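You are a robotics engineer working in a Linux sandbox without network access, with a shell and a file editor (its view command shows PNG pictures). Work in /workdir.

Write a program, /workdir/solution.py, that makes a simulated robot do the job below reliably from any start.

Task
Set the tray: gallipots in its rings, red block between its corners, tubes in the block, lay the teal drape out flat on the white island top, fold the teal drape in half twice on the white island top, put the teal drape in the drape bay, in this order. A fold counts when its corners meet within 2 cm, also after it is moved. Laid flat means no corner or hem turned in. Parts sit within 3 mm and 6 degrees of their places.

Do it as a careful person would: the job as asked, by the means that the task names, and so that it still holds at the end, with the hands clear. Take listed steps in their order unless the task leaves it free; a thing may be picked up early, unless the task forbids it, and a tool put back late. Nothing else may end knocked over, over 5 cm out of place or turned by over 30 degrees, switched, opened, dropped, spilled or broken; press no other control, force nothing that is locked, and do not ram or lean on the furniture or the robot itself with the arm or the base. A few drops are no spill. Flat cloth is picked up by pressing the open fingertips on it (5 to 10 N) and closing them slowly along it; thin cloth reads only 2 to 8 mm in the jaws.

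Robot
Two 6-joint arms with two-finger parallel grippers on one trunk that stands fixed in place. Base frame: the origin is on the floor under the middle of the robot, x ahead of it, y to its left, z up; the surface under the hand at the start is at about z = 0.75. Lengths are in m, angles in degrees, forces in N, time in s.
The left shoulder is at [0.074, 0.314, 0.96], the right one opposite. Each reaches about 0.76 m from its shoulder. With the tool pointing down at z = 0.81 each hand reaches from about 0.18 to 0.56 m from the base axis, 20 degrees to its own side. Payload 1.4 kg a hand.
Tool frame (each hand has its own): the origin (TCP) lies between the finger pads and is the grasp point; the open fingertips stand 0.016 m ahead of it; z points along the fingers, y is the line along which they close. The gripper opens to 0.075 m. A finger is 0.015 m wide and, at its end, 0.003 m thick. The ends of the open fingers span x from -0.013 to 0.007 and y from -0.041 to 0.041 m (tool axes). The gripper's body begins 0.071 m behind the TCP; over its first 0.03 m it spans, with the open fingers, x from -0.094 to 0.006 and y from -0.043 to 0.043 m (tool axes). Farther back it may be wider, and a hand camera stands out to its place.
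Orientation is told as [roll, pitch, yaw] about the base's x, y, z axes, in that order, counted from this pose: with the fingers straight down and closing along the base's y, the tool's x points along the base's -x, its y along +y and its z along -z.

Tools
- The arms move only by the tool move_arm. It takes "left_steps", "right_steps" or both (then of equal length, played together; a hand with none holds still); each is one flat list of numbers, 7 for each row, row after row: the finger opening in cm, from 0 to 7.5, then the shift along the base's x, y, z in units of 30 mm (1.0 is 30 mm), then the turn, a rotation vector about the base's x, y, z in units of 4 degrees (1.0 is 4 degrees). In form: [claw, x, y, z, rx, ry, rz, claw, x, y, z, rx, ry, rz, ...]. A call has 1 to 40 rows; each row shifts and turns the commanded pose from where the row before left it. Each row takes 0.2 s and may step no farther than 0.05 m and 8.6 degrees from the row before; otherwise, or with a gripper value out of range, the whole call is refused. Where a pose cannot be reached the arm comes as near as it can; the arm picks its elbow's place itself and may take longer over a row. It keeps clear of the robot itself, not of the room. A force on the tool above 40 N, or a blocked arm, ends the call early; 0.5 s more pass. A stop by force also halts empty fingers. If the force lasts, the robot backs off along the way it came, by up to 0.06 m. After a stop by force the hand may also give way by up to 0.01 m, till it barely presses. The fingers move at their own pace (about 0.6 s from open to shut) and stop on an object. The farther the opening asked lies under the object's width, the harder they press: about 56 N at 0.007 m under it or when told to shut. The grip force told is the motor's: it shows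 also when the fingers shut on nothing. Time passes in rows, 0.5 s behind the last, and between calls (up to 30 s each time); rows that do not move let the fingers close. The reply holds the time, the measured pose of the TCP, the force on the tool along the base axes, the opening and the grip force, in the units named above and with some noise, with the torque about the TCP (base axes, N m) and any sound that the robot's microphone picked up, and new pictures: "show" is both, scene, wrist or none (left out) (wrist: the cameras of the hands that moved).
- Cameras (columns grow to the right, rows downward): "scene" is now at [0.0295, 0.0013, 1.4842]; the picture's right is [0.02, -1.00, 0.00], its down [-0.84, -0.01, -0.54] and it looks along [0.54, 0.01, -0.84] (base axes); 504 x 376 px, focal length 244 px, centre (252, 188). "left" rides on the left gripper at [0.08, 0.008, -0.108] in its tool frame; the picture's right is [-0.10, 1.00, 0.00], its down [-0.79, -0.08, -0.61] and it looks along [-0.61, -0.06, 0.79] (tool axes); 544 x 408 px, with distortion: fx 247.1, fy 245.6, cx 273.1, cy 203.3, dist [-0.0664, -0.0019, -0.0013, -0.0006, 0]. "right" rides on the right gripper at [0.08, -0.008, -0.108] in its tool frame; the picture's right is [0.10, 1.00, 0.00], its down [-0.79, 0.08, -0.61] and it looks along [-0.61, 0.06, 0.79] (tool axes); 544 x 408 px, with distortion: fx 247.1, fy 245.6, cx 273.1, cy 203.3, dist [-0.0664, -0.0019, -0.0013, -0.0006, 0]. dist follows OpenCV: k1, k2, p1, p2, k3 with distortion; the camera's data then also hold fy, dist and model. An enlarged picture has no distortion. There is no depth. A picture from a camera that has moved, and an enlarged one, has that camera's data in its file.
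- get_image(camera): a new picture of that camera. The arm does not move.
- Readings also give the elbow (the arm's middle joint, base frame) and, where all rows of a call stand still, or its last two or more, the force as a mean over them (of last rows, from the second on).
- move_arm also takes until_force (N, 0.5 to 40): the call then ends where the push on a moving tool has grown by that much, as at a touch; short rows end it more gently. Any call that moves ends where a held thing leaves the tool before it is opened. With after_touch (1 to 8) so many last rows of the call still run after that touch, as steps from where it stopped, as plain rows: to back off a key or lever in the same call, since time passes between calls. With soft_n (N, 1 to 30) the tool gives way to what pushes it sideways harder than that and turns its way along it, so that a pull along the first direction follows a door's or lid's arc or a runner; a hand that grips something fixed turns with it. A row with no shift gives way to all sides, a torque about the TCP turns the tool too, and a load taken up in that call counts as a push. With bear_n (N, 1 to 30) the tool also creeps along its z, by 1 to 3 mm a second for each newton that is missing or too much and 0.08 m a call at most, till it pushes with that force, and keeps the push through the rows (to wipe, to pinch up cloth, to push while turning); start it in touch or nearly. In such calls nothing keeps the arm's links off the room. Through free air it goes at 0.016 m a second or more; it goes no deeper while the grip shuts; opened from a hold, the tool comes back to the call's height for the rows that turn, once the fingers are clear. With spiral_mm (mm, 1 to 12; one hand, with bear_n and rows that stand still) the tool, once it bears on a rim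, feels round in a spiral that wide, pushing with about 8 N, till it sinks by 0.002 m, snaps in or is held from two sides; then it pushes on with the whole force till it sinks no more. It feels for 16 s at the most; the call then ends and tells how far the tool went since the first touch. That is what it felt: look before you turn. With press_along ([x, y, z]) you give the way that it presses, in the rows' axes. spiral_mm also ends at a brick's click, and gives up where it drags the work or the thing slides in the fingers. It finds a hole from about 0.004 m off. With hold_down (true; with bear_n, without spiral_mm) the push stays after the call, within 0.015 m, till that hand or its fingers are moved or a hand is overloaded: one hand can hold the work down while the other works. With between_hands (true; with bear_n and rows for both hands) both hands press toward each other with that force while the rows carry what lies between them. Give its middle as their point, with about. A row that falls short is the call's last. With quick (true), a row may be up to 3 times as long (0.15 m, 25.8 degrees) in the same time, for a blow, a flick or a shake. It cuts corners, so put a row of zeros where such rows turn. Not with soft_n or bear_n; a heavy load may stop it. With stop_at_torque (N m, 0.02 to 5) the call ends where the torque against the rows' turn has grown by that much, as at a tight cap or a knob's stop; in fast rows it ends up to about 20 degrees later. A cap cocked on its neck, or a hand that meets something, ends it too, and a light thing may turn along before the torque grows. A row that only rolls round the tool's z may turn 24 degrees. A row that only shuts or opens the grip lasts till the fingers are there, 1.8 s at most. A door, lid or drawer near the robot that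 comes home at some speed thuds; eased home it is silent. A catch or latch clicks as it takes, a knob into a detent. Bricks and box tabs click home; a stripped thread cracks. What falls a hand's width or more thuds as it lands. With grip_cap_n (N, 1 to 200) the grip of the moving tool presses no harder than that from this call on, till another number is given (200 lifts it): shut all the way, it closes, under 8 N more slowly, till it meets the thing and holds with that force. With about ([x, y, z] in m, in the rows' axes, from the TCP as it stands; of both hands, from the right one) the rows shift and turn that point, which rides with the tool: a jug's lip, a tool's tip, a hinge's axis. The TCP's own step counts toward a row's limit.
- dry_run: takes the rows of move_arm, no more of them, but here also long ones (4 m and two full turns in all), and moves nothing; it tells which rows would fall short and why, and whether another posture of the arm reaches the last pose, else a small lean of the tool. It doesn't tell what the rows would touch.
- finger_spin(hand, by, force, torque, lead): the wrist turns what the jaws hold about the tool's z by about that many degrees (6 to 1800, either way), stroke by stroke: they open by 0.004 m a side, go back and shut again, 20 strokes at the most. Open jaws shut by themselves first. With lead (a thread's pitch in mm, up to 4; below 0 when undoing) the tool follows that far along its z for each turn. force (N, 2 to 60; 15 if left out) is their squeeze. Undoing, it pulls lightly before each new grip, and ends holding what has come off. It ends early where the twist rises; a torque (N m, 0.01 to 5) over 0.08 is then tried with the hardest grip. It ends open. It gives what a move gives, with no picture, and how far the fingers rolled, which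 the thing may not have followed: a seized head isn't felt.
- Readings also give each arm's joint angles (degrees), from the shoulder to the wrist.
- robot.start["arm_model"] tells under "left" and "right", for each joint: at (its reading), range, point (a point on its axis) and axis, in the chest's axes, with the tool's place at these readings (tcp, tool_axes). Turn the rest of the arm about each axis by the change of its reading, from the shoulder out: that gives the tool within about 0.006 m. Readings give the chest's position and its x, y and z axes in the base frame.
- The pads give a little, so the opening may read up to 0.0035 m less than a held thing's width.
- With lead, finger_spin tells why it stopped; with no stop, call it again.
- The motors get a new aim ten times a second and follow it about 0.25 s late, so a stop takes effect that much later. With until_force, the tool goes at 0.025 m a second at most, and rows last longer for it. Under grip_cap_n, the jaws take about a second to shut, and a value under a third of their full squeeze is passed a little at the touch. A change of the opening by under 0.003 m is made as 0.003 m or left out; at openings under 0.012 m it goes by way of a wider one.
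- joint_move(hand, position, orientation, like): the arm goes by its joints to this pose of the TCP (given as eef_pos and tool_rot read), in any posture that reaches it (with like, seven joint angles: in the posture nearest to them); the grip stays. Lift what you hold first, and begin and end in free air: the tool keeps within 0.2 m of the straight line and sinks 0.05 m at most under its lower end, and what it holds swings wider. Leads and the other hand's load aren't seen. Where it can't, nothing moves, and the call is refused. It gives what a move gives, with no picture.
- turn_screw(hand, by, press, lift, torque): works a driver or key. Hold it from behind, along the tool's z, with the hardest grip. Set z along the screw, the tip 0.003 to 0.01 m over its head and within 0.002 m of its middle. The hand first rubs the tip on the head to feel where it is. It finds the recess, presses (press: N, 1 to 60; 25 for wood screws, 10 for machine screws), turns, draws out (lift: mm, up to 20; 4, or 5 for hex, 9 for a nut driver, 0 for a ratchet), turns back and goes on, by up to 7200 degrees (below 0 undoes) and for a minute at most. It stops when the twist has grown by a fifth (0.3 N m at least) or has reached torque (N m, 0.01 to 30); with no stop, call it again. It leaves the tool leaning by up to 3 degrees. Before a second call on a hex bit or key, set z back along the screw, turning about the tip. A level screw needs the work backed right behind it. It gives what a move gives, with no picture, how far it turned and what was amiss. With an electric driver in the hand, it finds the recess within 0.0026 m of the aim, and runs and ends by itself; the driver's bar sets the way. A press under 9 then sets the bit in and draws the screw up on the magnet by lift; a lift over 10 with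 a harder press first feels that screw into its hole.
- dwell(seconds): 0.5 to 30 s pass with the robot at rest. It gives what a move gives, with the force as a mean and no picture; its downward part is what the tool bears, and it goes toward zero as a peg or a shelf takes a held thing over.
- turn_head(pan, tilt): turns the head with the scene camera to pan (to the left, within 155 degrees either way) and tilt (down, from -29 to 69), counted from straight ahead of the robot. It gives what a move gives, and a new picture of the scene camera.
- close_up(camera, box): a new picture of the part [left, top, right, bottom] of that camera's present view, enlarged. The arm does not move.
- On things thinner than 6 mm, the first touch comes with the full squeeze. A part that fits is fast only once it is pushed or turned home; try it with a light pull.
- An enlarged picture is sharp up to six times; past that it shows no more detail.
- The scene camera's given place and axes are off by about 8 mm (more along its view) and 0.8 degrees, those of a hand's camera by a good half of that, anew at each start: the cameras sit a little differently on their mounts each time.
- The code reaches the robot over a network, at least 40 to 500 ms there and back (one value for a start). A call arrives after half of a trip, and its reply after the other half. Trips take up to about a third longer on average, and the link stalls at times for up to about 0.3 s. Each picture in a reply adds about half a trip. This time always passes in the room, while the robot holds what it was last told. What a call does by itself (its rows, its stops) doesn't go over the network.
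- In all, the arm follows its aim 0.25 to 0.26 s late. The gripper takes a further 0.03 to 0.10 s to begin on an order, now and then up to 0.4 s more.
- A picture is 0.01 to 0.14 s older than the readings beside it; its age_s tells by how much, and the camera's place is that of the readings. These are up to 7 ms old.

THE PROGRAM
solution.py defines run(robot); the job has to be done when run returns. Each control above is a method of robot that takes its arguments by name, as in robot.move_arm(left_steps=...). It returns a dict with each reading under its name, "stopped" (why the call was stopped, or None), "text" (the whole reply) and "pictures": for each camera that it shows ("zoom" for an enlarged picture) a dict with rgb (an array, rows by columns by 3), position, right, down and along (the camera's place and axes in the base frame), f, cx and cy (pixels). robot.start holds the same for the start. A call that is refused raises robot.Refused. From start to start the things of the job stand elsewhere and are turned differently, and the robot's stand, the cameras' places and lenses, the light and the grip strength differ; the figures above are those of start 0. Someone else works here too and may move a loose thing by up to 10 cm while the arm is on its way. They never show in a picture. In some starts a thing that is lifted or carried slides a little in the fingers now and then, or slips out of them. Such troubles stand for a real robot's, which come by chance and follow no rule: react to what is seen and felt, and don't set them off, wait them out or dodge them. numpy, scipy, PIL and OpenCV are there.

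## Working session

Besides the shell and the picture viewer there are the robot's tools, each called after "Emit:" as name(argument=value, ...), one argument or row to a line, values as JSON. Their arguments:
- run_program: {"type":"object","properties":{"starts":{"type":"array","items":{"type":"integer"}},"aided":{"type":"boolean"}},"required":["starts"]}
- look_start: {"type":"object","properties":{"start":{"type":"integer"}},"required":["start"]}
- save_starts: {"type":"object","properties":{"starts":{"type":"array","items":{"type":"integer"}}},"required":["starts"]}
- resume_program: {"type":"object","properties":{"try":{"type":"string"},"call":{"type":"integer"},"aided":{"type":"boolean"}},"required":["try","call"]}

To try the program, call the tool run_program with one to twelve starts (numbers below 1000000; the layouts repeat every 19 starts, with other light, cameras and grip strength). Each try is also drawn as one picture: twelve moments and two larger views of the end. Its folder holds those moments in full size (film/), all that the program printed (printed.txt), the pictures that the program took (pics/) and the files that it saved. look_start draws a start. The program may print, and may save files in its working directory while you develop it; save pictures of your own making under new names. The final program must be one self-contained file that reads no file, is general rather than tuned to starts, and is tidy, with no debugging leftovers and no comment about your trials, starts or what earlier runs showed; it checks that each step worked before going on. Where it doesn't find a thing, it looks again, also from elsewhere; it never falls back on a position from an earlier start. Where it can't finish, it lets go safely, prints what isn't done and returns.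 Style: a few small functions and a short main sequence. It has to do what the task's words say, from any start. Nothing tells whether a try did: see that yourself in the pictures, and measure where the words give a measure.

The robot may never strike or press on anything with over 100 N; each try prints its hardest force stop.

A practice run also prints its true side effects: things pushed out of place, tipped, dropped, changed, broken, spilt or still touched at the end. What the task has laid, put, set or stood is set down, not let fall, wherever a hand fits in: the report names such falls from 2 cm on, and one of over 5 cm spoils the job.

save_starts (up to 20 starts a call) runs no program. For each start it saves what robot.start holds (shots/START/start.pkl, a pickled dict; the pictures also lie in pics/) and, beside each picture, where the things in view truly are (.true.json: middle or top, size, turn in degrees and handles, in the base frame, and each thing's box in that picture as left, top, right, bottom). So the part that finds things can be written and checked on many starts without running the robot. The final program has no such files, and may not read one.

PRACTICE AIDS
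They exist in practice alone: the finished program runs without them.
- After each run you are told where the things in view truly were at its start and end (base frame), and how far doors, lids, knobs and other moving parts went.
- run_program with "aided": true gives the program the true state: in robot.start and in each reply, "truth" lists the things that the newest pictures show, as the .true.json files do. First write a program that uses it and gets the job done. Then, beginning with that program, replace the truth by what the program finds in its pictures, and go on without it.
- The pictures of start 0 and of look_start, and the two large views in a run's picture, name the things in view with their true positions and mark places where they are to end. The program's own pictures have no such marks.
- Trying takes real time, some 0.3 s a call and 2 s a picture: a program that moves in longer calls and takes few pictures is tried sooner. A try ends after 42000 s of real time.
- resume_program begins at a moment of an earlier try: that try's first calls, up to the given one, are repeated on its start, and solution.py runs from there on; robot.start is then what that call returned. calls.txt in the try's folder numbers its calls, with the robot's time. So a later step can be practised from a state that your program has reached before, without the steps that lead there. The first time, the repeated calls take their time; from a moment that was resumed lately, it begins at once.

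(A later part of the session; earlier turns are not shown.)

Emit:
run_program(
  starts=[14,5,9,17],
  aided=true,
)

```text
start 14: the program ran to its end; ended at 196 s after 95 calls; force stops 0; side effects: none; picture: runs/036_start14/film.png
truly, at the start (base frame, m): steel gallipot middle [0.297, 0.261, 0.765], turned -72.0 degrees; steel gallipot middle [0.381, 0.255, 0.765], turned 105.0 degrees; red tube block middle [0.491, 0.275, 0.764], turned -83.0 degrees; flushing tube middle [0.564, 0.294, 0.794], turned -93.0 degrees; flushing tube middle [0.608, 0.292, 0.794], turned -93.0 degrees; teal drape middle [0.379, -0.332, 0.756], its own corners [[0.26, -0.202, 0.751], [0.279, -0.554, 0.751], [0.473, -0.445, 0.751], [0.458, -0.109, 0.751]], 47% lying open; white island top top [0.475, -0.265, 0.75], turned -90.0 degrees; drape bay top [0.486, 0.08, 0.754], turned -90.0 degrees; transfer tray middle [0.428, 0.08, 0.76], turned -90.0 degrees; island labels drawer middle [0.36, 0.015, 0.617], slid to 0.0 (shut 0.0, open 0.361); white tube stand middle [0.586, 0.293, 0.763], turned -93.0 degrees
truly, at the end (base frame, m): steel gallipot middle [0.297, 0.261, 0.765], turned -72.0 degrees; steel gallipot middle [0.381, 0.255, 0.765], turned 105.0 degrees; red tube block middle [0.491, 0.275, 0.764], turned -83.0 degrees; flushing tube middle [0.564, 0.294, 0.794], turned -93.0 degrees; flushing tube middle [0.608, 0.292, 0.794], turned -93.0 degrees; teal drape middle [0.451, -0.226, 0.755], its own corners [[0.276, -0.296, 0.755], [0.243, -0.295, 0.751], [0.649, -0.306, 0.751], [0.628, -0.261, 0.761]], 48% lying open; white island top top [0.475, -0.265, 0.75], turned -90.0 degrees; drape bay top [0.486, 0.08, 0.754], turned -90.0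 degrees; island labels drawer middle [0.36, 0.015, 0.617], slid to 0.0 (shut 0.0, open 0.361); island denuding drawer middle [0.36, -0.595, 0.617], slid to 0.0 (shut 0.0, open 0.361); transfer tray middle [0.428, 0.08, 0.76], turned -90.0 degrees
truly, parts that move: island labels drawer slides from 0 (shut) to 361 (open) mm: 0 at the start, 0 to 0 on the way, 0 at the end; island denuding drawer slides from 0 (shut) to 361 (open) mm: 0 at the start, 0 to 0 on the way, 0 at the end; island blocks drawer slides from 0 (shut) to 361 (open) mm: 0 at the start, 0 to 0 on the way, 0 at the end; island fourth cable flap turns from 0 (shut) to 95 (open) degrees: -0 at the start, -0 to -0 on the way, -0 at the end

start 5: the program ran to its end; ended at 213 s after 112 calls; force stops 0; side effects: et drape is still touched; picture: runs/036_start5/film.png
truly, at the start (base frame, m): steel gallipot middle [0.297, 0.436, 0.765], turned -108.0 degrees; steel gallipot middle [0.391, 0.409, 0.765], turned -100.0 degrees; red tube block middle [0.505, 0.425, 0.764], turned -90.0 degrees; flushing tube middle [0.578, 0.427, 0.794], turned -68.0 degrees; flushing tube middle [0.619, 0.443, 0.794], turned -68.0 degrees; teal drape middle [0.461, -0.187, 0.756], its own corners [[0.399, -0.021, 0.751], [0.286, -0.355, 0.751], [0.508, -0.327, 0.751], [0.617, -0.009, 0.751]], 48% lying open; white island top top [0.525, -0.115, 0.75], turned -90.0 degrees; drape bay top [0.536, 0.23, 0.754], turned -90.0 degrees; transfer tray middle [0.478, 0.23, 0.76], turned -90.0 degrees; island labels drawer middle [0.41, 0.165, 0.617], slid to 0.0 (shut 0.0, open 0.361)
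truly, at the end (base frame, m): steel gallipot middle [0.297, 0.436, 0.765], turned -108.0 degrees; red tube block middle [0.505, 0.425, 0.764], turned -90.0 degrees; flushing tube middle [0.578, 0.427, 0.794], turned -68.0 degrees; flushing tube middle [0.619, 0.443, 0.794], turned -68.0 degrees; teal drape middle [0.46, -0.173, 0.757], its own corners [[0.287, -0.239, 0.76], [0.292, -0.231, 0.782], [0.658, -0.262, 0.751], [0.635, -0.216, 0.753]], 46% lying open; white island top top [0.525, -0.115, 0.75], turned -90.0 degrees; drape bay top [0.536, 0.23, 0.754], turned -90.0 degrees; island denuding drawer middle [0.41, -0.445, 0.617], slid to 0.0 (shut 0.0, open 0.361); island labels drawer middle [0.41, 0.165, 0.617], slid to 0.0 (shut 0.0, open 0.361); transfer tray middle [0.478, 0.23, 0.76], turned -90.0 degrees; island blocks drawer middle [0.402, -0.445, 0.428], slid to 0.0 (shut 0.0, open 0.361)
truly, parts that move: island labels drawer slides from 0 (shut) to 361 (open) mm: 0 at the start, 0 to 0 on the way, 0 at the end; island denuding drawer slides from 0 (shut) to 361 (open) mm: 0 at the start, 0 to 0 on the way, 0 at the end; yellow carry incubator lid turns from 0 (shut) to 95 (open) degrees: -0 at the start, -0 to -0 on the way, -0 at the end; island tissue drawer slides from 0 (shut) to 361 (open) mm: 0 at the start, 0 to 0 on the way, 0 at the end; island blocks drawer slides from 0 (shut) to 361 (open) mm: 0 at the start, 0 to 0 on the way, 0 at the end; island fourth cable flap turns from 0 (shut) to 95 (open) degrees: -0 at the start, -0 to -0 on the way, -0 at the end; island third cable flap turns from 0 (shut) to 95 (open) degrees: -0 at the start, -0 to -0 on the way, -0 at the end

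start 9: the program ran to its end; ended at 253 s after 134 calls; force stops 0; side effects: none; picture: runs/036_start9/film.png
truly, at the start (base frame, m): steel gallipot middle [0.295, 0.306, 0.765], turned -78.0 degrees; steel gallipot middle [0.361, 0.283, 0.765], turned -91.0 degrees; red tube block middle [0.435, 0.279, 0.764], turned -99.0 degrees; flushing tube middle [0.529, 0.255, 0.794], turned -75.0 degrees; flushing tube middle [0.571, 0.266, 0.794], turned -75.0 degrees; teal drape middle [0.462, -0.344, 0.756], its own corners [[0.314, -0.248, 0.751], [0.423, -0.584, 0.751], [0.583, -0.43, 0.751], [0.482, -0.108, 0.751]], 48% lying open; white island top top [0.475, -0.265, 0.75], turned -90.0 degrees; drape bay top [0.486, 0.08, 0.754], turned -90.0 degrees; transfer tray middle [0.428, 0.08, 0.76], turned -90.0 degrees; island labels drawer middle [0.36, 0.015, 0.617], slid to 0.0 (shut 0.0, open 0.361); white tube stand middle [0.55, 0.261, 0.763], turned -75.0 degrees
truly, at the end (base frame, m): teal drape middle [0.499, -0.223, 0.76], its own corners [[0.447, -0.295, 0.767], [0.555, -0.29, 0.785], [0.595, -0.318, 0.751], [0.577, -0.275, 0.76]], 27% lying open; white island top top [0.475, -0.265, 0.75], turned -90.0 degrees; drape bay top [0.486, 0.08, 0.754], turned -90.0 degrees; transfer tray middle [0.428, 0.08, 0.76], turned -90.0 degrees; island fourth cable flap middle [0.808, -0.112, 0.742], turned to -0.0 degrees (shut 0.0, open 95.0); island labels drawer middle [0.36, 0.015, 0.617], slid to 0.0 (shut 0.0, open 0.361); island denuding drawer middle [0.36, -0.595, 0.617], slid to 0.0 (shut 0.0, open 0.361)
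truly, parts that move: island labels drawer slides from 0 (shut) to 361 (open) mm: 0 at the start, 0 to 0 on the way, 0 at the end; island denuding drawer slides from 0 (shut) to 361 (open) mm: 0 at the start, 0 to 0 on the way, 0 at the end; island tissue drawer slides from 0 (shut) to 361 (open) mm: 0 at the start, 0 to 0 on the way, 0 at the end; island third cable flap turns from 0 (shut) to 95 (open) degrees: -0 at the start, -0 to -0 on the way, -0 at the end; island blocks drawer slides from 0 (shut) to 361 (open) mm: 0 at the start, 0 to 0 on the way, 0 at the end; island fourth cable flap turns from 0 (shut) to 95 (open) degrees: -0 at the start, -0 to -0 on the way, -0 at the end

start 17: the program ran to its end; ended at 183 s after 102 calls; force stops 0; side effects: et drape is still touched; picture: runs/036_start17/film.png
truly, at the start (base frame, m): steel gallipot middle [0.27, 0.384, 0.765], turned -102.0 degrees; steel gallipot middle [0.338, 0.396, 0.765], turned 77.0 degrees; red tube block middle [0.433, 0.363, 0.764], turned -89.0 degrees; flushing tube middle [0.504, 0.361, 0.794], turned -74.0 degrees; flushing tube middle [0.546, 0.373, 0.794], turned -74.0 degrees; teal drape middle [0.376, -0.252, 0.756], its own corners [[0.3, -0.092, 0.751], [0.216, -0.435, 0.751], [0.434, -0.387, 0.751], [0.516, -0.061, 0.751]], 48% lying open; white island top top [0.475, -0.165, 0.75], turned -90.0 degrees; drape bay top [0.486, 0.18, 0.754], turned -90.0 degrees; transfer tray middle [0.428, 0.18, 0.76], turned -90.0 degrees; white tube stand middle [0.525, 0.367, 0.763], turned -74.0 degrees; island labels drawer middle [0.36, 0.115, 0.617], slid to 0.0 (shut 0.0, open 0.361)
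truly, at the end (base frame, m): steel gallipot middle [0.27, 0.384, 0.765], turned -102.0 degrees; steel gallipot middle [0.338, 0.396, 0.765], turned 77.0 degrees; red tube block middle [0.433, 0.363, 0.764], turned -89.0 degrees; flushing tube middle [0.504, 0.361, 0.794], turned -74.0 degrees; flushing tube middle [0.546, 0.373, 0.794], turned -74.0 degrees; teal drape middle [0.437, -0.201, 0.755], its own corners [[0.272, -0.297, 0.784], [0.221, -0.263, 0.751], [0.632, -0.295, 0.751], [0.594, -0.213, 0.757]], 50% lying open; white island top top [0.475, -0.165, 0.75], turned -90.0 degrees; drape bay top [0.486, 0.18, 0.754], turned -90.0 degrees; island denuding drawer middle [0.36, -0.495, 0.617], slid to 0.0 (shut 0.0, open 0.361); island labels drawer middle [0.36, 0.115, 0.617], slid to 0.0 (shut 0.0, open 0.361); transfer tray middle [0.428, 0.18, 0.76], turned -90.0 degrees
truly, parts that move: island labels drawer slides from 0 (shut) to 361 (open) mm: 0 at the start, 0 to 0 on the way, 0 at the end; island denuding drawer slides from 0 (shut) to 361 (open) mm: 0 at the start, 0 to 0 on the way, 0 at the end; yellow carry incubator lid turns from 0 (shut) to 95 (open) degrees: -0 at the start, -0 to -0 on the way, -0 at the end; island tissue drawer slides from 0 (shut) to 361 (open) mm: 0 at the start, 0 to 0 on the way, 0 at the end; island blocks drawer slides from 0 (shut) to 361 (open) mm: 0 at the start, 0 to 0 on the way, 0 at the end; island fourth cable flap turns from 0 (shut) to 95 (open) degrees: -0 at the start, -0 to -0 on the way, -0 at the end; island third cable flap turns from 0 (shut) to 95 (open) degrees: -0 at the start, -0 to -0 on the way, -0 at the end
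```

```bash
cd /workdir && wc -l dev/*.py && cat b.sh r.sh tmp/g.sh
```

```text
   153 dev/c0.py
    59 dev/c1.py
    62 dev/c2.py
    30 dev/c3.py
    20 dev/c4.py
    60 dev/c5.py
    43 dev/c6.py
    57 dev/c7.py
    22 dev/d0.py
    66 dev/dbg.py
    29 dev/e1.py
    18 dev/e10.py
    46 dev/e11.py
    24 dev/e12.py
     4 dev/e13.py
     9 dev/e14.py
    20 dev/e15.py
    27 dev/e2.py
    25 dev/e3.py
    23 dev/e4.py
    25 dev/e5.py
    17 dev/e6.py
    17 dev/e7.py
     4 dev/e8.py
    22 dev/e9.py
    72 dev/lib0.py
   435 dev/p1_base.py
   249 dev/p2_calib.py
    84 dev/p4_drape_sight.py
   212 dev/p5_drape.py
  1934 total
#!/bin/bash
# development build: parts + debug hooks + experiment
cd /workdir; cat dev/p[0-9]_*.py dev/dbg.py "$@" > solution.py; python3 -m py_compile solution.py && date
#!/bin/bash
# resume build: r.sh RUN DUMPNAME files...
cd /workdir; python3 - "$1" "$2" <<'PY'
import sys,base64,pickle
b=open(f'runs/{sys.argv[1]}/{sys.argv[2]}.pkl','rb').read()
open('tmp/state.py','w').write(f'STATE={base64.b64encode(b)!r}\n'); print('resume at call',pickle.loads(b)['n'])
PY
shift; shift; ./b.sh tmp/state.py "$@"
#!/bin/bash
cd /workdir; for r in "$@"; do echo "== $r"; grep -E "^(tray|DRAPE|PINCH|UNREACH|DUMP|NOTE)|reach|stopped|left the|^  File" runs/$r/log.txt | sed -E 's/ \| .* (stopped in|left hand out|right hand out)/ \1/; s/File "[^"]*", //' | uniq | cut -c1-200; done
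```

```bash
cd /workdir && cat dev/p1_base.py
```

```text
"""Sets the transfer tray, then spreads the teal drape, folds it twice and lays it in its bay."""
import cv2
import numpy as np
from scipy.optimize import least_squares
from scipy.spatial.transform import Rotation

TOP = 0.75                     # height of the island top
FLOOR = TOP + 0.004            # height of the tray's floor
UP = np.array([0.0, 0.0, 1.0])
FINGERS_DOWN = np.diag([-1.0, 1.0, -1.0])
OPEN = 0.075


class Failed(Exception):
    """A step did not work, and trying again has not helped."""


class Slipped(Failed):
    """A thing has left its place or the fingers; the step can begin again."""


# ---------------------------------------------------------------- geometry

def turn(vector):
    return cv2.Rodrigues(np.asarray(vector, float))[0]


def turn_between(a, b):
    return Rotation.from_matrix(b[:3, :3] @ a[:3, :3].T).as_rotvec()


def frame(origin, axes=np.eye(3)):
    pose = np.eye(4)
    pose[:3, :3], pose[:3, 3] = axes, origin
    return pose


def shifted(pose, shift, spin=(0, 0, 0)):
    """The pose moved, and turned about its own origin, in base axes."""
    return frame(pose[:3, 3] + shift, turn(spin) @ pose[:3, :3])


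def gap(a, b):
    return np.r_[b[:3, 3] - a[:3, 3], turn_between(a, b)]


def placed(pose, points):
    return np.asarray(points, float) @ pose[:3, :3].T + pose[:3, 3]


def level(xy, z):
    return np.array([xy[0], xy[1], z])


def unit(vector):
    return vector / np.linalg.norm(vector, axis=-1, keepdims=True)


def heading(vector):
    return np.degrees(np.arctan2(vector[1], vector[0]))


def toward(yaw):
    return np.array([np.cos(np.radians(yaw)), np.sin(np.radians(yaw)), 0.0])


def wrapped(angle, period=360):
    return (angle + period / 2) % period - period / 2


def hand_pose(point, yaw, lean=0.0):
    """Tool pose with a level closing line, the fingers leaning towards yaw."""
    return frame(point, turn(UP * np.radians(yaw)) @ turn([0, -np.radians(lean), 0]) @ FINGERS_DOWN)


class View:
    """A picture with its camera: `told` is the camera's pose as read, `pose` the corrected one."""

    def __init__(self, picture, correct):
        axes = np.stack([picture["right"], picture["down"], picture["along"]], axis=1)
        self.told = frame(picture["position"], Rotation.from_matrix(axes).as_matrix())
        self.correct = correct
        self.refresh()
        self.lens = np.array([[picture["f"], 0, picture["cx"] - 0.5],
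                              [0, picture.get("fy", picture["f"]), picture["cy"] - 0.5], [0, 0, 1]])
        self.dist = np.array(picture.get("dist", np.zeros(5)), float)
        self.rgb = balanced(picture["rgb"])
        self.size = np.array(self.rgb.shape[1::-1])

    def refresh(self):
        self.pose = self.correct(self.told)

    @property
    def origin(self):
        return self.pose[:3, 3]

    def project(self, points):
        local = placed(np.linalg.inv(self.pose), points)
        flat = local[..., :2] / np.maximum(local[..., 2:], 1e-3)
        x, y = np.moveaxis(np.clip(flat, -1.6, 1.6), -1, 0)
        k1, k2, p1, p2, k3 = self.dist
        r2 = x * x + y * y
        k = 1 + r2 * (k1 + r2 * (k2 + r2 * k3))
        bent = [x * k + 2 * p1 * x * y + p2 * (r2 + 2 * x * x), y * k + 2 * p2 * x * y + p1 * (r2 + 2 * y * y)]
        return np.stack(bent, axis=-1) * self.lens.diagonal()[:2] + self.lens[:2, 2]

    def local_rays(self, pixels):
        pixels = np.asarray(pixels, float).reshape(-1, 1, 2)
        if not len(pixels):
            return np.zeros((0, 3))
        flat = cv2.undistortPointsIter(pixels, self.lens, self.dist, None, None, (3, 20, 1e-6))[:, 0]
        return np.c_[flat, np.ones(len(flat))]

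    def rays(self, pixels):
        return self.local_rays(pixels) @ self.pose[:3, :3].T

    def on_level(self, pixels, z):
        return meet_level(self.origin, self.rays(pixels), z)

    def shows(self, pixels, margin=3):
        return np.all((pixels > margin) & (pixels < self.size - 1 - margin), axis=-1)

    def sample(self, image, points):
        return sample(image, self.project(points))


def meet_level(origin, rays, z):
    return origin + rays * ((z - origin[2]) / np.minimum(rays[:, 2], -1e-6))[:, None]


def sample(image, pixels):
    """Image values at fractional pixels, which come as rows by columns by 2."""
    pixels = pixels.astype(np.float32)
    return cv2.remap(image, pixels[..., 0], pixels[..., 1], cv2.INTER_LINEAR, borderMode=cv2.BORDER_REPLICATE)


def balanced(rgb):
    """The picture without its colour cast, judged from the pixels that are nearly grey."""
    some = rgb[::4, ::4].reshape(-1, 3).astype(np.float32)
    some = some[(some.max(1) < 250) & (some.min(1) > 0.55 * some.max(1)) & (some.min(1) > 50)]
    cast = np.median(some / some.mean(1, keepdims=True), axis=0) if len(some) > 50 else np.ones(3)
    return (rgb / cast).astype(np.float32)


# ---------------------------------------------------------------- arms

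JOINTS = [0, 1, 3, 4, 5, 6]                                    # the third reading is no joint
FRICTION = np.radians([0.2, 0.55, 0.45, 0.45, 0.4, 0.35])      # how far a moving joint trails its aim
STIFFNESS = np.array([80.0, 80, 80, 20, 10, 10])               # N m / rad
SAG = 0.00015                                                  # m / N by which the arm bends unread
ELBOW_BENT = np.radians(27)
STAND = np.array([0.17, 0.44, 0.852])                          # the arms keep out of this box round the robot
HAND_BALLS = np.array([[0.08, 0, -0.108, 0.026], [0.03, 0, -0.14, 0.015],          # camera and its rod
                       [-0.044, 0.018, -0.112, 0.046], [-0.044, -0.018, -0.112, 0.046],
                       [-0.01, 0.042, -0.09, 0.018], [-0.01, -0.042, -0.09, 0.018], [-0.03, 0, -0.06, 0.035]])
LINK_RADII = (0.06, 0.045, 0.04, 0.04)
NO_BALLS = np.zeros((0, 4))


class Arm:
    """Kinematics of one arm, with the errors of its joint readings and of its camera's mount."""

    def __init__(self, side, start):
        model, chest = start["arm_model"][side], np.array(start["chest position"])
        self.side = side
        self.zero = np.radians(model["at"])[JOINTS]
        self.limits = np.radians(model["range"])[JOINTS] + np.radians([4, -4])
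        self.limits[2, 0] = ELBOW_BENT
        self.points = np.array(model["point"])[JOINTS] + chest
        self.axes = unit(np.array(model["axis"])[JOINTS])
        self.tool = frame(model["tcp"] + chest, Rotation.from_matrix(np.transpose(model["tool_axes"])).as_matrix())
        self.offsets, self.mount = np.zeros(6), np.zeros(6)
        self.lead = np.array([-FRICTION, FRICTION])   # aim minus angle, turning down and up
        self.way = np.zeros(6)
        self.obstacles = NO_BALLS
        self.read(start)
        self.aim, self.opening = self.angles, OPEN

    def read(self, reply):
        axes = Rotation.from_euler("xyz", reply[self.side + "_tool_rot"], degrees=True).as_matrix()
        told = frame(reply[self.side + "_eef_pos"], axes @ FINGERS_DOWN)
        self.angles = np.radians(reply[self.side + "_joint angles"])[JOINTS]
        pose, jacobian = self.forward(self.angles)
        weight = np.array([1, 1, 1, 0.1, 0.1, 0.1])
        self.angles = self.angles + damped_solve(jacobian * weight[:, None], gap(pose, told) * weight, 0.05)
        self.told = told
        self.width = reply[self.side + "_width"]
        self.force = np.array(reply[self.side + "_contact_force"])

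    def chain(self, angles):
        """The joints' points and axes, and the tool's pose, at these joint angles."""
        chain, points, axes = np.eye(4), [], []
        for point, axis, angle in zip(self.points, self.axes, angles - self.zero):
            points.append(placed(chain, point))
            axes.append(chain[:3, :3] @ axis)
            spin = turn(axis * angle)
            chain = chain @ frame(point - spin @ point, spin)
        return np.array(points), np.array(axes), chain @ self.tool

    def forward(self, angles):
        """Tool pose and Jacobian at these joint angles."""
        points, axes, pose = self.chain(angles)
        return pose, np.vstack([np.cross(axes, pose[:3, 3] - points).T, axes.T])

    def hull(self, angles):
        """Balls, as x, y, z and radius, that cover the hand and then the arm."""
        points, _, pose = self.chain(angles)
        links = [np.c_[np.linspace(a, b, 7), np.full(7, radius)]
                 for a, b, radius in zip(points[1:], points[2:], LINK_RADII)]
        return np.vstack([np.c_[placed(pose, HAND_BALLS[:, :3]), HAND_BALLS[:, 3]], *links])

    def solve(self, pose, angles=None):
        """Joint readings that put the tool at this true pose, and whether they reach it."""
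        if angles is None:
            swing = np.radians(self.bearing(pose[:3, 3])) * self.axes[0, 2]
            angles = np.r_[swing, np.radians([25, 95, 50, 90, 0])]
        weight, miss = np.array([1, 1, 1, 0.2, 0.2, 0.2]), 0
        for _ in range(30):
            now, jacobian = self.forward(angles + self.offsets)
            error = gap(now, pose) * weight
            if np.linalg.norm(error) < 5e-5 or abs(miss - np.linalg.norm(error)) < 0.01 * miss:
                break
            miss = np.linalg.norm(error)
            step = damped_solve(jacobian * weight[:, None], error, 0.01)
            angles = np.clip(angles + step * min(1, 0.4 / np.abs(step).max()), *self.limits.T)
        return angles, np.linalg.norm(error) < 1e-3

    def strain(self, pose, other=NO_BALLS):
        """How awkward a pose is: infinite where it is out of reach or the hand has no room."""
        angles, found = self.solve(pose)
        if not found or np.any(np.abs(angles[:, None] - self.limits) < 0.05) or self.room(angles) < 0:
            return np.inf
        crowding = max(0, 0.045 - ball_gap(self.hull(angles + self.offsets), other))
        return max(0, 50 - np.degrees(angles[2])) + 1500 * crowding

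    def reaches(self, *poses):
        return all(self.strain(pose) < np.inf for pose in poses)

    def room(self, angles):
        """The hand's distance from the robot's stand, from the island and from what stands on it."""
        told, true = self.hull(angles)[:len(HAND_BALLS)], self.hull(angles + self.offsets)
        stand = (np.abs(told[:, :3]) - told[:, 3:] - STAND).max(1).min()
        return min(stand, (true[:, 2] - true[:, 3]).min() - TOP - 0.006, ball_gap(true, self.obstacles))

    def bearing(self, point):
        return heading(point - self.points[0])

    def true_tool(self, angles, told, offsets):
        return self.forward(angles + offsets)[0] @ np.linalg.inv(self.forward(angles)[0]) @ told

    @property
    def pose(self):
        return self.true_tool(self.angles, self.told, self.offsets)

    @property
    def point(self):
        return self.pose[:3, 3]

    def correct_by(self, shift):
        """Takes it that the tool truly lies shifted by so much from where it was thought to be."""
        self.offsets = self.offsets + damped_solve(self.forward(self.angles)[1], np.r_[shift, 0, 0, 0], 0.02)

    def camera_correction(self):
        """A function from the camera's told pose to its true one, for the present posture."""
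        angles, told = self.angles, self.told

        def correct(camera, errors=None):
            errors = np.r_[self.offsets, self.mount] if errors is None else errors
            on_tool = shifted(np.linalg.inv(told) @ camera, errors[6:9], errors[9:])
            return self.true_tool(angles, told, errors[:6]) @ on_tool
        return correct

    def aims(self, poses, push):
        """Joint aims that follow the poses, leading friction and pushing with the given force."""
        angles, aims = self.angles, []
        for pose in poses:
            before, angles = angles, self.solve(pose, angles)[0]
            if np.linalg.norm(self.forward(angles + self.offsets)[0][:3, 3] - pose[:3, 3]) > 0.01:
                raise Failed(f"a place is out of the {self.side} arm's reach")
            self.way = np.clip(self.way + (angles - before) / np.radians(0.06), -1, 1)
            lead = (self.lead[0] * (1 - self.way) + self.lead[1] * (1 + self.way)) / 2
            aims.append(angles + lead + self.forward(angles)[1][:3].T @ push / STIFFNESS)
        self.goal = angles
        return aims

    def learn_lead(self):
        self.aim = self.angles + np.clip(self.aim - self.angles, -0.035, 0.035)
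        short = np.clip(self.goal - self.angles, -0.01, 0.01) * 0.6
        self.lead += np.outer([1, 0], short * (self.way < -0.5)) + np.outer([0, 1], short * (self.way > 0.5))
        self.lead = np.clip(self.lead, np.array([-3 * FRICTION, -FRICTION]), np.array([FRICTION, 3 * FRICTION]))

    def row(self, aim, opening):
        step = gap(self.forward(self.aim)[0], self.forward(aim)[0])
        self.aim = aim
        return [opening * 100, *(step[:3] / 0.03), *(np.degrees(step[3:]) / 4)]


def ball_gap(some, others):
    gaps = np.linalg.norm(some[:, None, :3] - others[:, :3], axis=2) - some[:, 3:] - others[:, 3]
    return gaps.min(initial=1.0)


def damped_solve(matrix, wanted, damping):
    return matrix.T @ np.linalg.solve(matrix @ matrix.T + damping ** 2 * np.eye(len(wanted)), wanted)


def steps_needed(a, b, shift, degrees):
    step = gap(a, b)
    return max(1, int(np.ceil(max(np.linalg.norm(step[:3]) / shift, np.degrees(np.linalg.norm(step[3:])) / degrees))))


class Rig:
    """The robot: moves its arms along true poses and takes pictures with corrected cameras."""

    def __init__(self, robot):
        self.robot = robot
        self.left, self.right = self.arms = [Arm(side, robot.start) for side in ("left", "right")]
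        self.head_errors = np.zeros(6)
        self.scene = self.view(robot.start["pictures"]["scene"])

    def other(self, arm):
        return self.right if arm is self.left else self.left

    def hull_beside(self, arm):
        other = self.other(arm)
        return other.hull(other.angles + other.offsets)

    def view(self, picture, arm=None):
        return View(picture, arm.camera_correction() if arm else self.correct_head)

    def correct_head(self, camera, errors=None):
        errors = self.head_errors if errors is None else errors
        return camera @ frame(errors[:3], turn(errors[3:]))

    def call(self, tool, **arguments):
        reply = getattr(self.robot, tool)(**arguments)
        for arm in self.arms:
            if arm.side + "_eef_pos" in reply:
                arm.read(reply)
        return reply

    def look(self, arm=None):
        """A whole picture from this arm's camera, or from the head's."""
        camera = arm.side if arm else "scene"
        view = self.view(self.call("get_image", camera=camera)["pictures"][camera], arm)
        if not arm:
            self.scene = view
        return view

    def zoom(self, points):
        """A picture from the head's camera, enlarged to hold these points."""
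        pixels, size = self.scene.project(points), self.scene.size
        half = size / 2 * np.clip((np.ptp(pixels, axis=0) / size).max(), 1 / 6, 1)
        middle = np.clip((pixels.min(0) + pixels.max(0)) / 2, half, size - half)
        box = [int(round(edge)) for edge in (*(middle - half), *(middle + half))]
        return self.view(self.call("close_up", camera="scene", box=box)["pictures"]["zoom"])

    def play(self, aims, openings=None, **options):
        """Sends the arms through joint aims; returns why they were stopped, or None."""
        if self.clearance(aims) < 0.008:
            raise Failed("the arms would get in each other's way")
        rows = {arm: [] for arm in aims}
        for index in range(len(next(iter(aims.values())))):
            ends = {arm: (arm.aim, aims[arm][index]) for arm in aims}
            parts = max(steps_needed(arm.forward(a)[0], arm.forward(b)[0], 0.047, 8) for arm, (a, b) in ends.items())
            for arm, (a, b) in ends.items():
                opening = openings[arm][index] if openings else arm.opening
                rows[arm] += [arm.row(a + (b - a) * (part + 1) / parts, opening) for part in range(parts)]
                arm.opening = opening
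        for first in range(0, len(next(iter(rows.values()))), 40):
            steps = {arm.side + "_steps": np.ravel(rows[arm][first:first + 40]).tolist() for arm in aims}
            reply = self.call("move_arm", **steps, **options)
            halted = [arm for arm in aims if reply["stopped"] or f"{arm.side} hand out of reach" in reply["text"]]
            for arm in halted:
                arm.aim, arm.way = arm.angles, np.zeros(6)
            if halted:
                return reply["stopped"] or "out of reach"
        return None

    def clearance(self, aims):
        """How near the arms come to each other on their way through these joint aims."""
        count = len(next(iter(aims.values())))
        hulls = [[arm.hull(angles + arm.offsets) for angles in aims.get(arm, [arm.angles] * count)] for arm in self.arms]
        return min(map(ball_gap, *hulls))

    def move(self, paths, speed=0.18, push=(0, 0, 0), learn=True, **options):
        """Takes each arm in straight lines through its poses, all in step."""
        last, poses = {arm: arm.pose for arm in paths}, {arm: [] for arm in paths}
        for index in range(len(next(iter(paths.values())))):
            count = max(steps_needed(last[arm], paths[arm][index], speed * 0.2, 7.5) for arm in paths)
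            for arm in paths:
                step = gap(last[arm], paths[arm][index])
                poses[arm] += [shifted(last[arm], step[:3] * part, step[3:] * part)
                               for part in np.arange(1, count + 1) / count]
                last[arm] = paths[arm][index]
        stopped = self.play({arm: arm.aims(poses[arm], np.array(push)) for arm in paths}, **options)
        if learn and not stopped and not np.any(push):
            for arm in paths:
                arm.learn_lead()
        return stopped

    def travel(self, goals, **options):
        """Swings each arm through the free air to its pose, round its own base and evenly in height."""
        if not all(arm.solve(pose)[1] for arm, pose in goals.items()):
            raise Failed("a place is out of reach")
        ends = {arm: (arm.angles, arm.solve(pose)[0]) for arm, pose in goals.items()}
        count = max(max(steps_needed(arm.pose, goals[arm], 0.033, 5.5), int(np.abs(b - a).max() / 0.11))
                    for arm, (a, b) in ends.items())
        paths = {arm: [arm.forward(angles + arm.offsets)[0] for angles in np.linspace(a, b, count + 1)[1:]]
                 for arm, (a, b) in ends.items()}
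        for arm, path in paths.items():
            for pose, z in zip(path, np.linspace(arm.point[2], path[-1][2, 3], count + 1)[1:]):
                pose[2, 3] = z
        return self.move(paths, speed=0.23, **options)

    def settle(self, poses, within=0.001, tries=4):
        """Repeats a move until friction leaves the tools no farther off than that."""
        for _ in range(tries):
            off = {arm: [pose] for arm, pose in poses.items() if np.linalg.norm(pose[:3, 3] - arm.point) > within}
            if not off or self.move(off):
                break

    def press(self, arm, pose, force):
        """Presses on a surface that is expected at this pose; returns how much lower it was felt."""
        self.move({arm: [shifted(pose, UP * 0.012)]}, speed=0.1)
        stages = [(0.009, 0), (0.006, 0), (0.003, 0), (0, 0), (0, 1 / 3), (0, 2 / 3), (0, 1)]
        self.play({arm: [arm.aims([shifted(pose, UP * z)], -UP * force * part)[0] for z, part in stages]})
        lower = pose[2, 3] - arm.point[2] - force * SAG
        arm.correct_by(UP * lower)
        return lower

    def grip(self, arms, opening, steps=1, **options):
        openings = {arm: np.linspace(arm.opening, opening, steps + 1)[1:] for arm in arms}
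        return self.play({arm: [arm.aim] * steps for arm in arms}, openings, **options)
```

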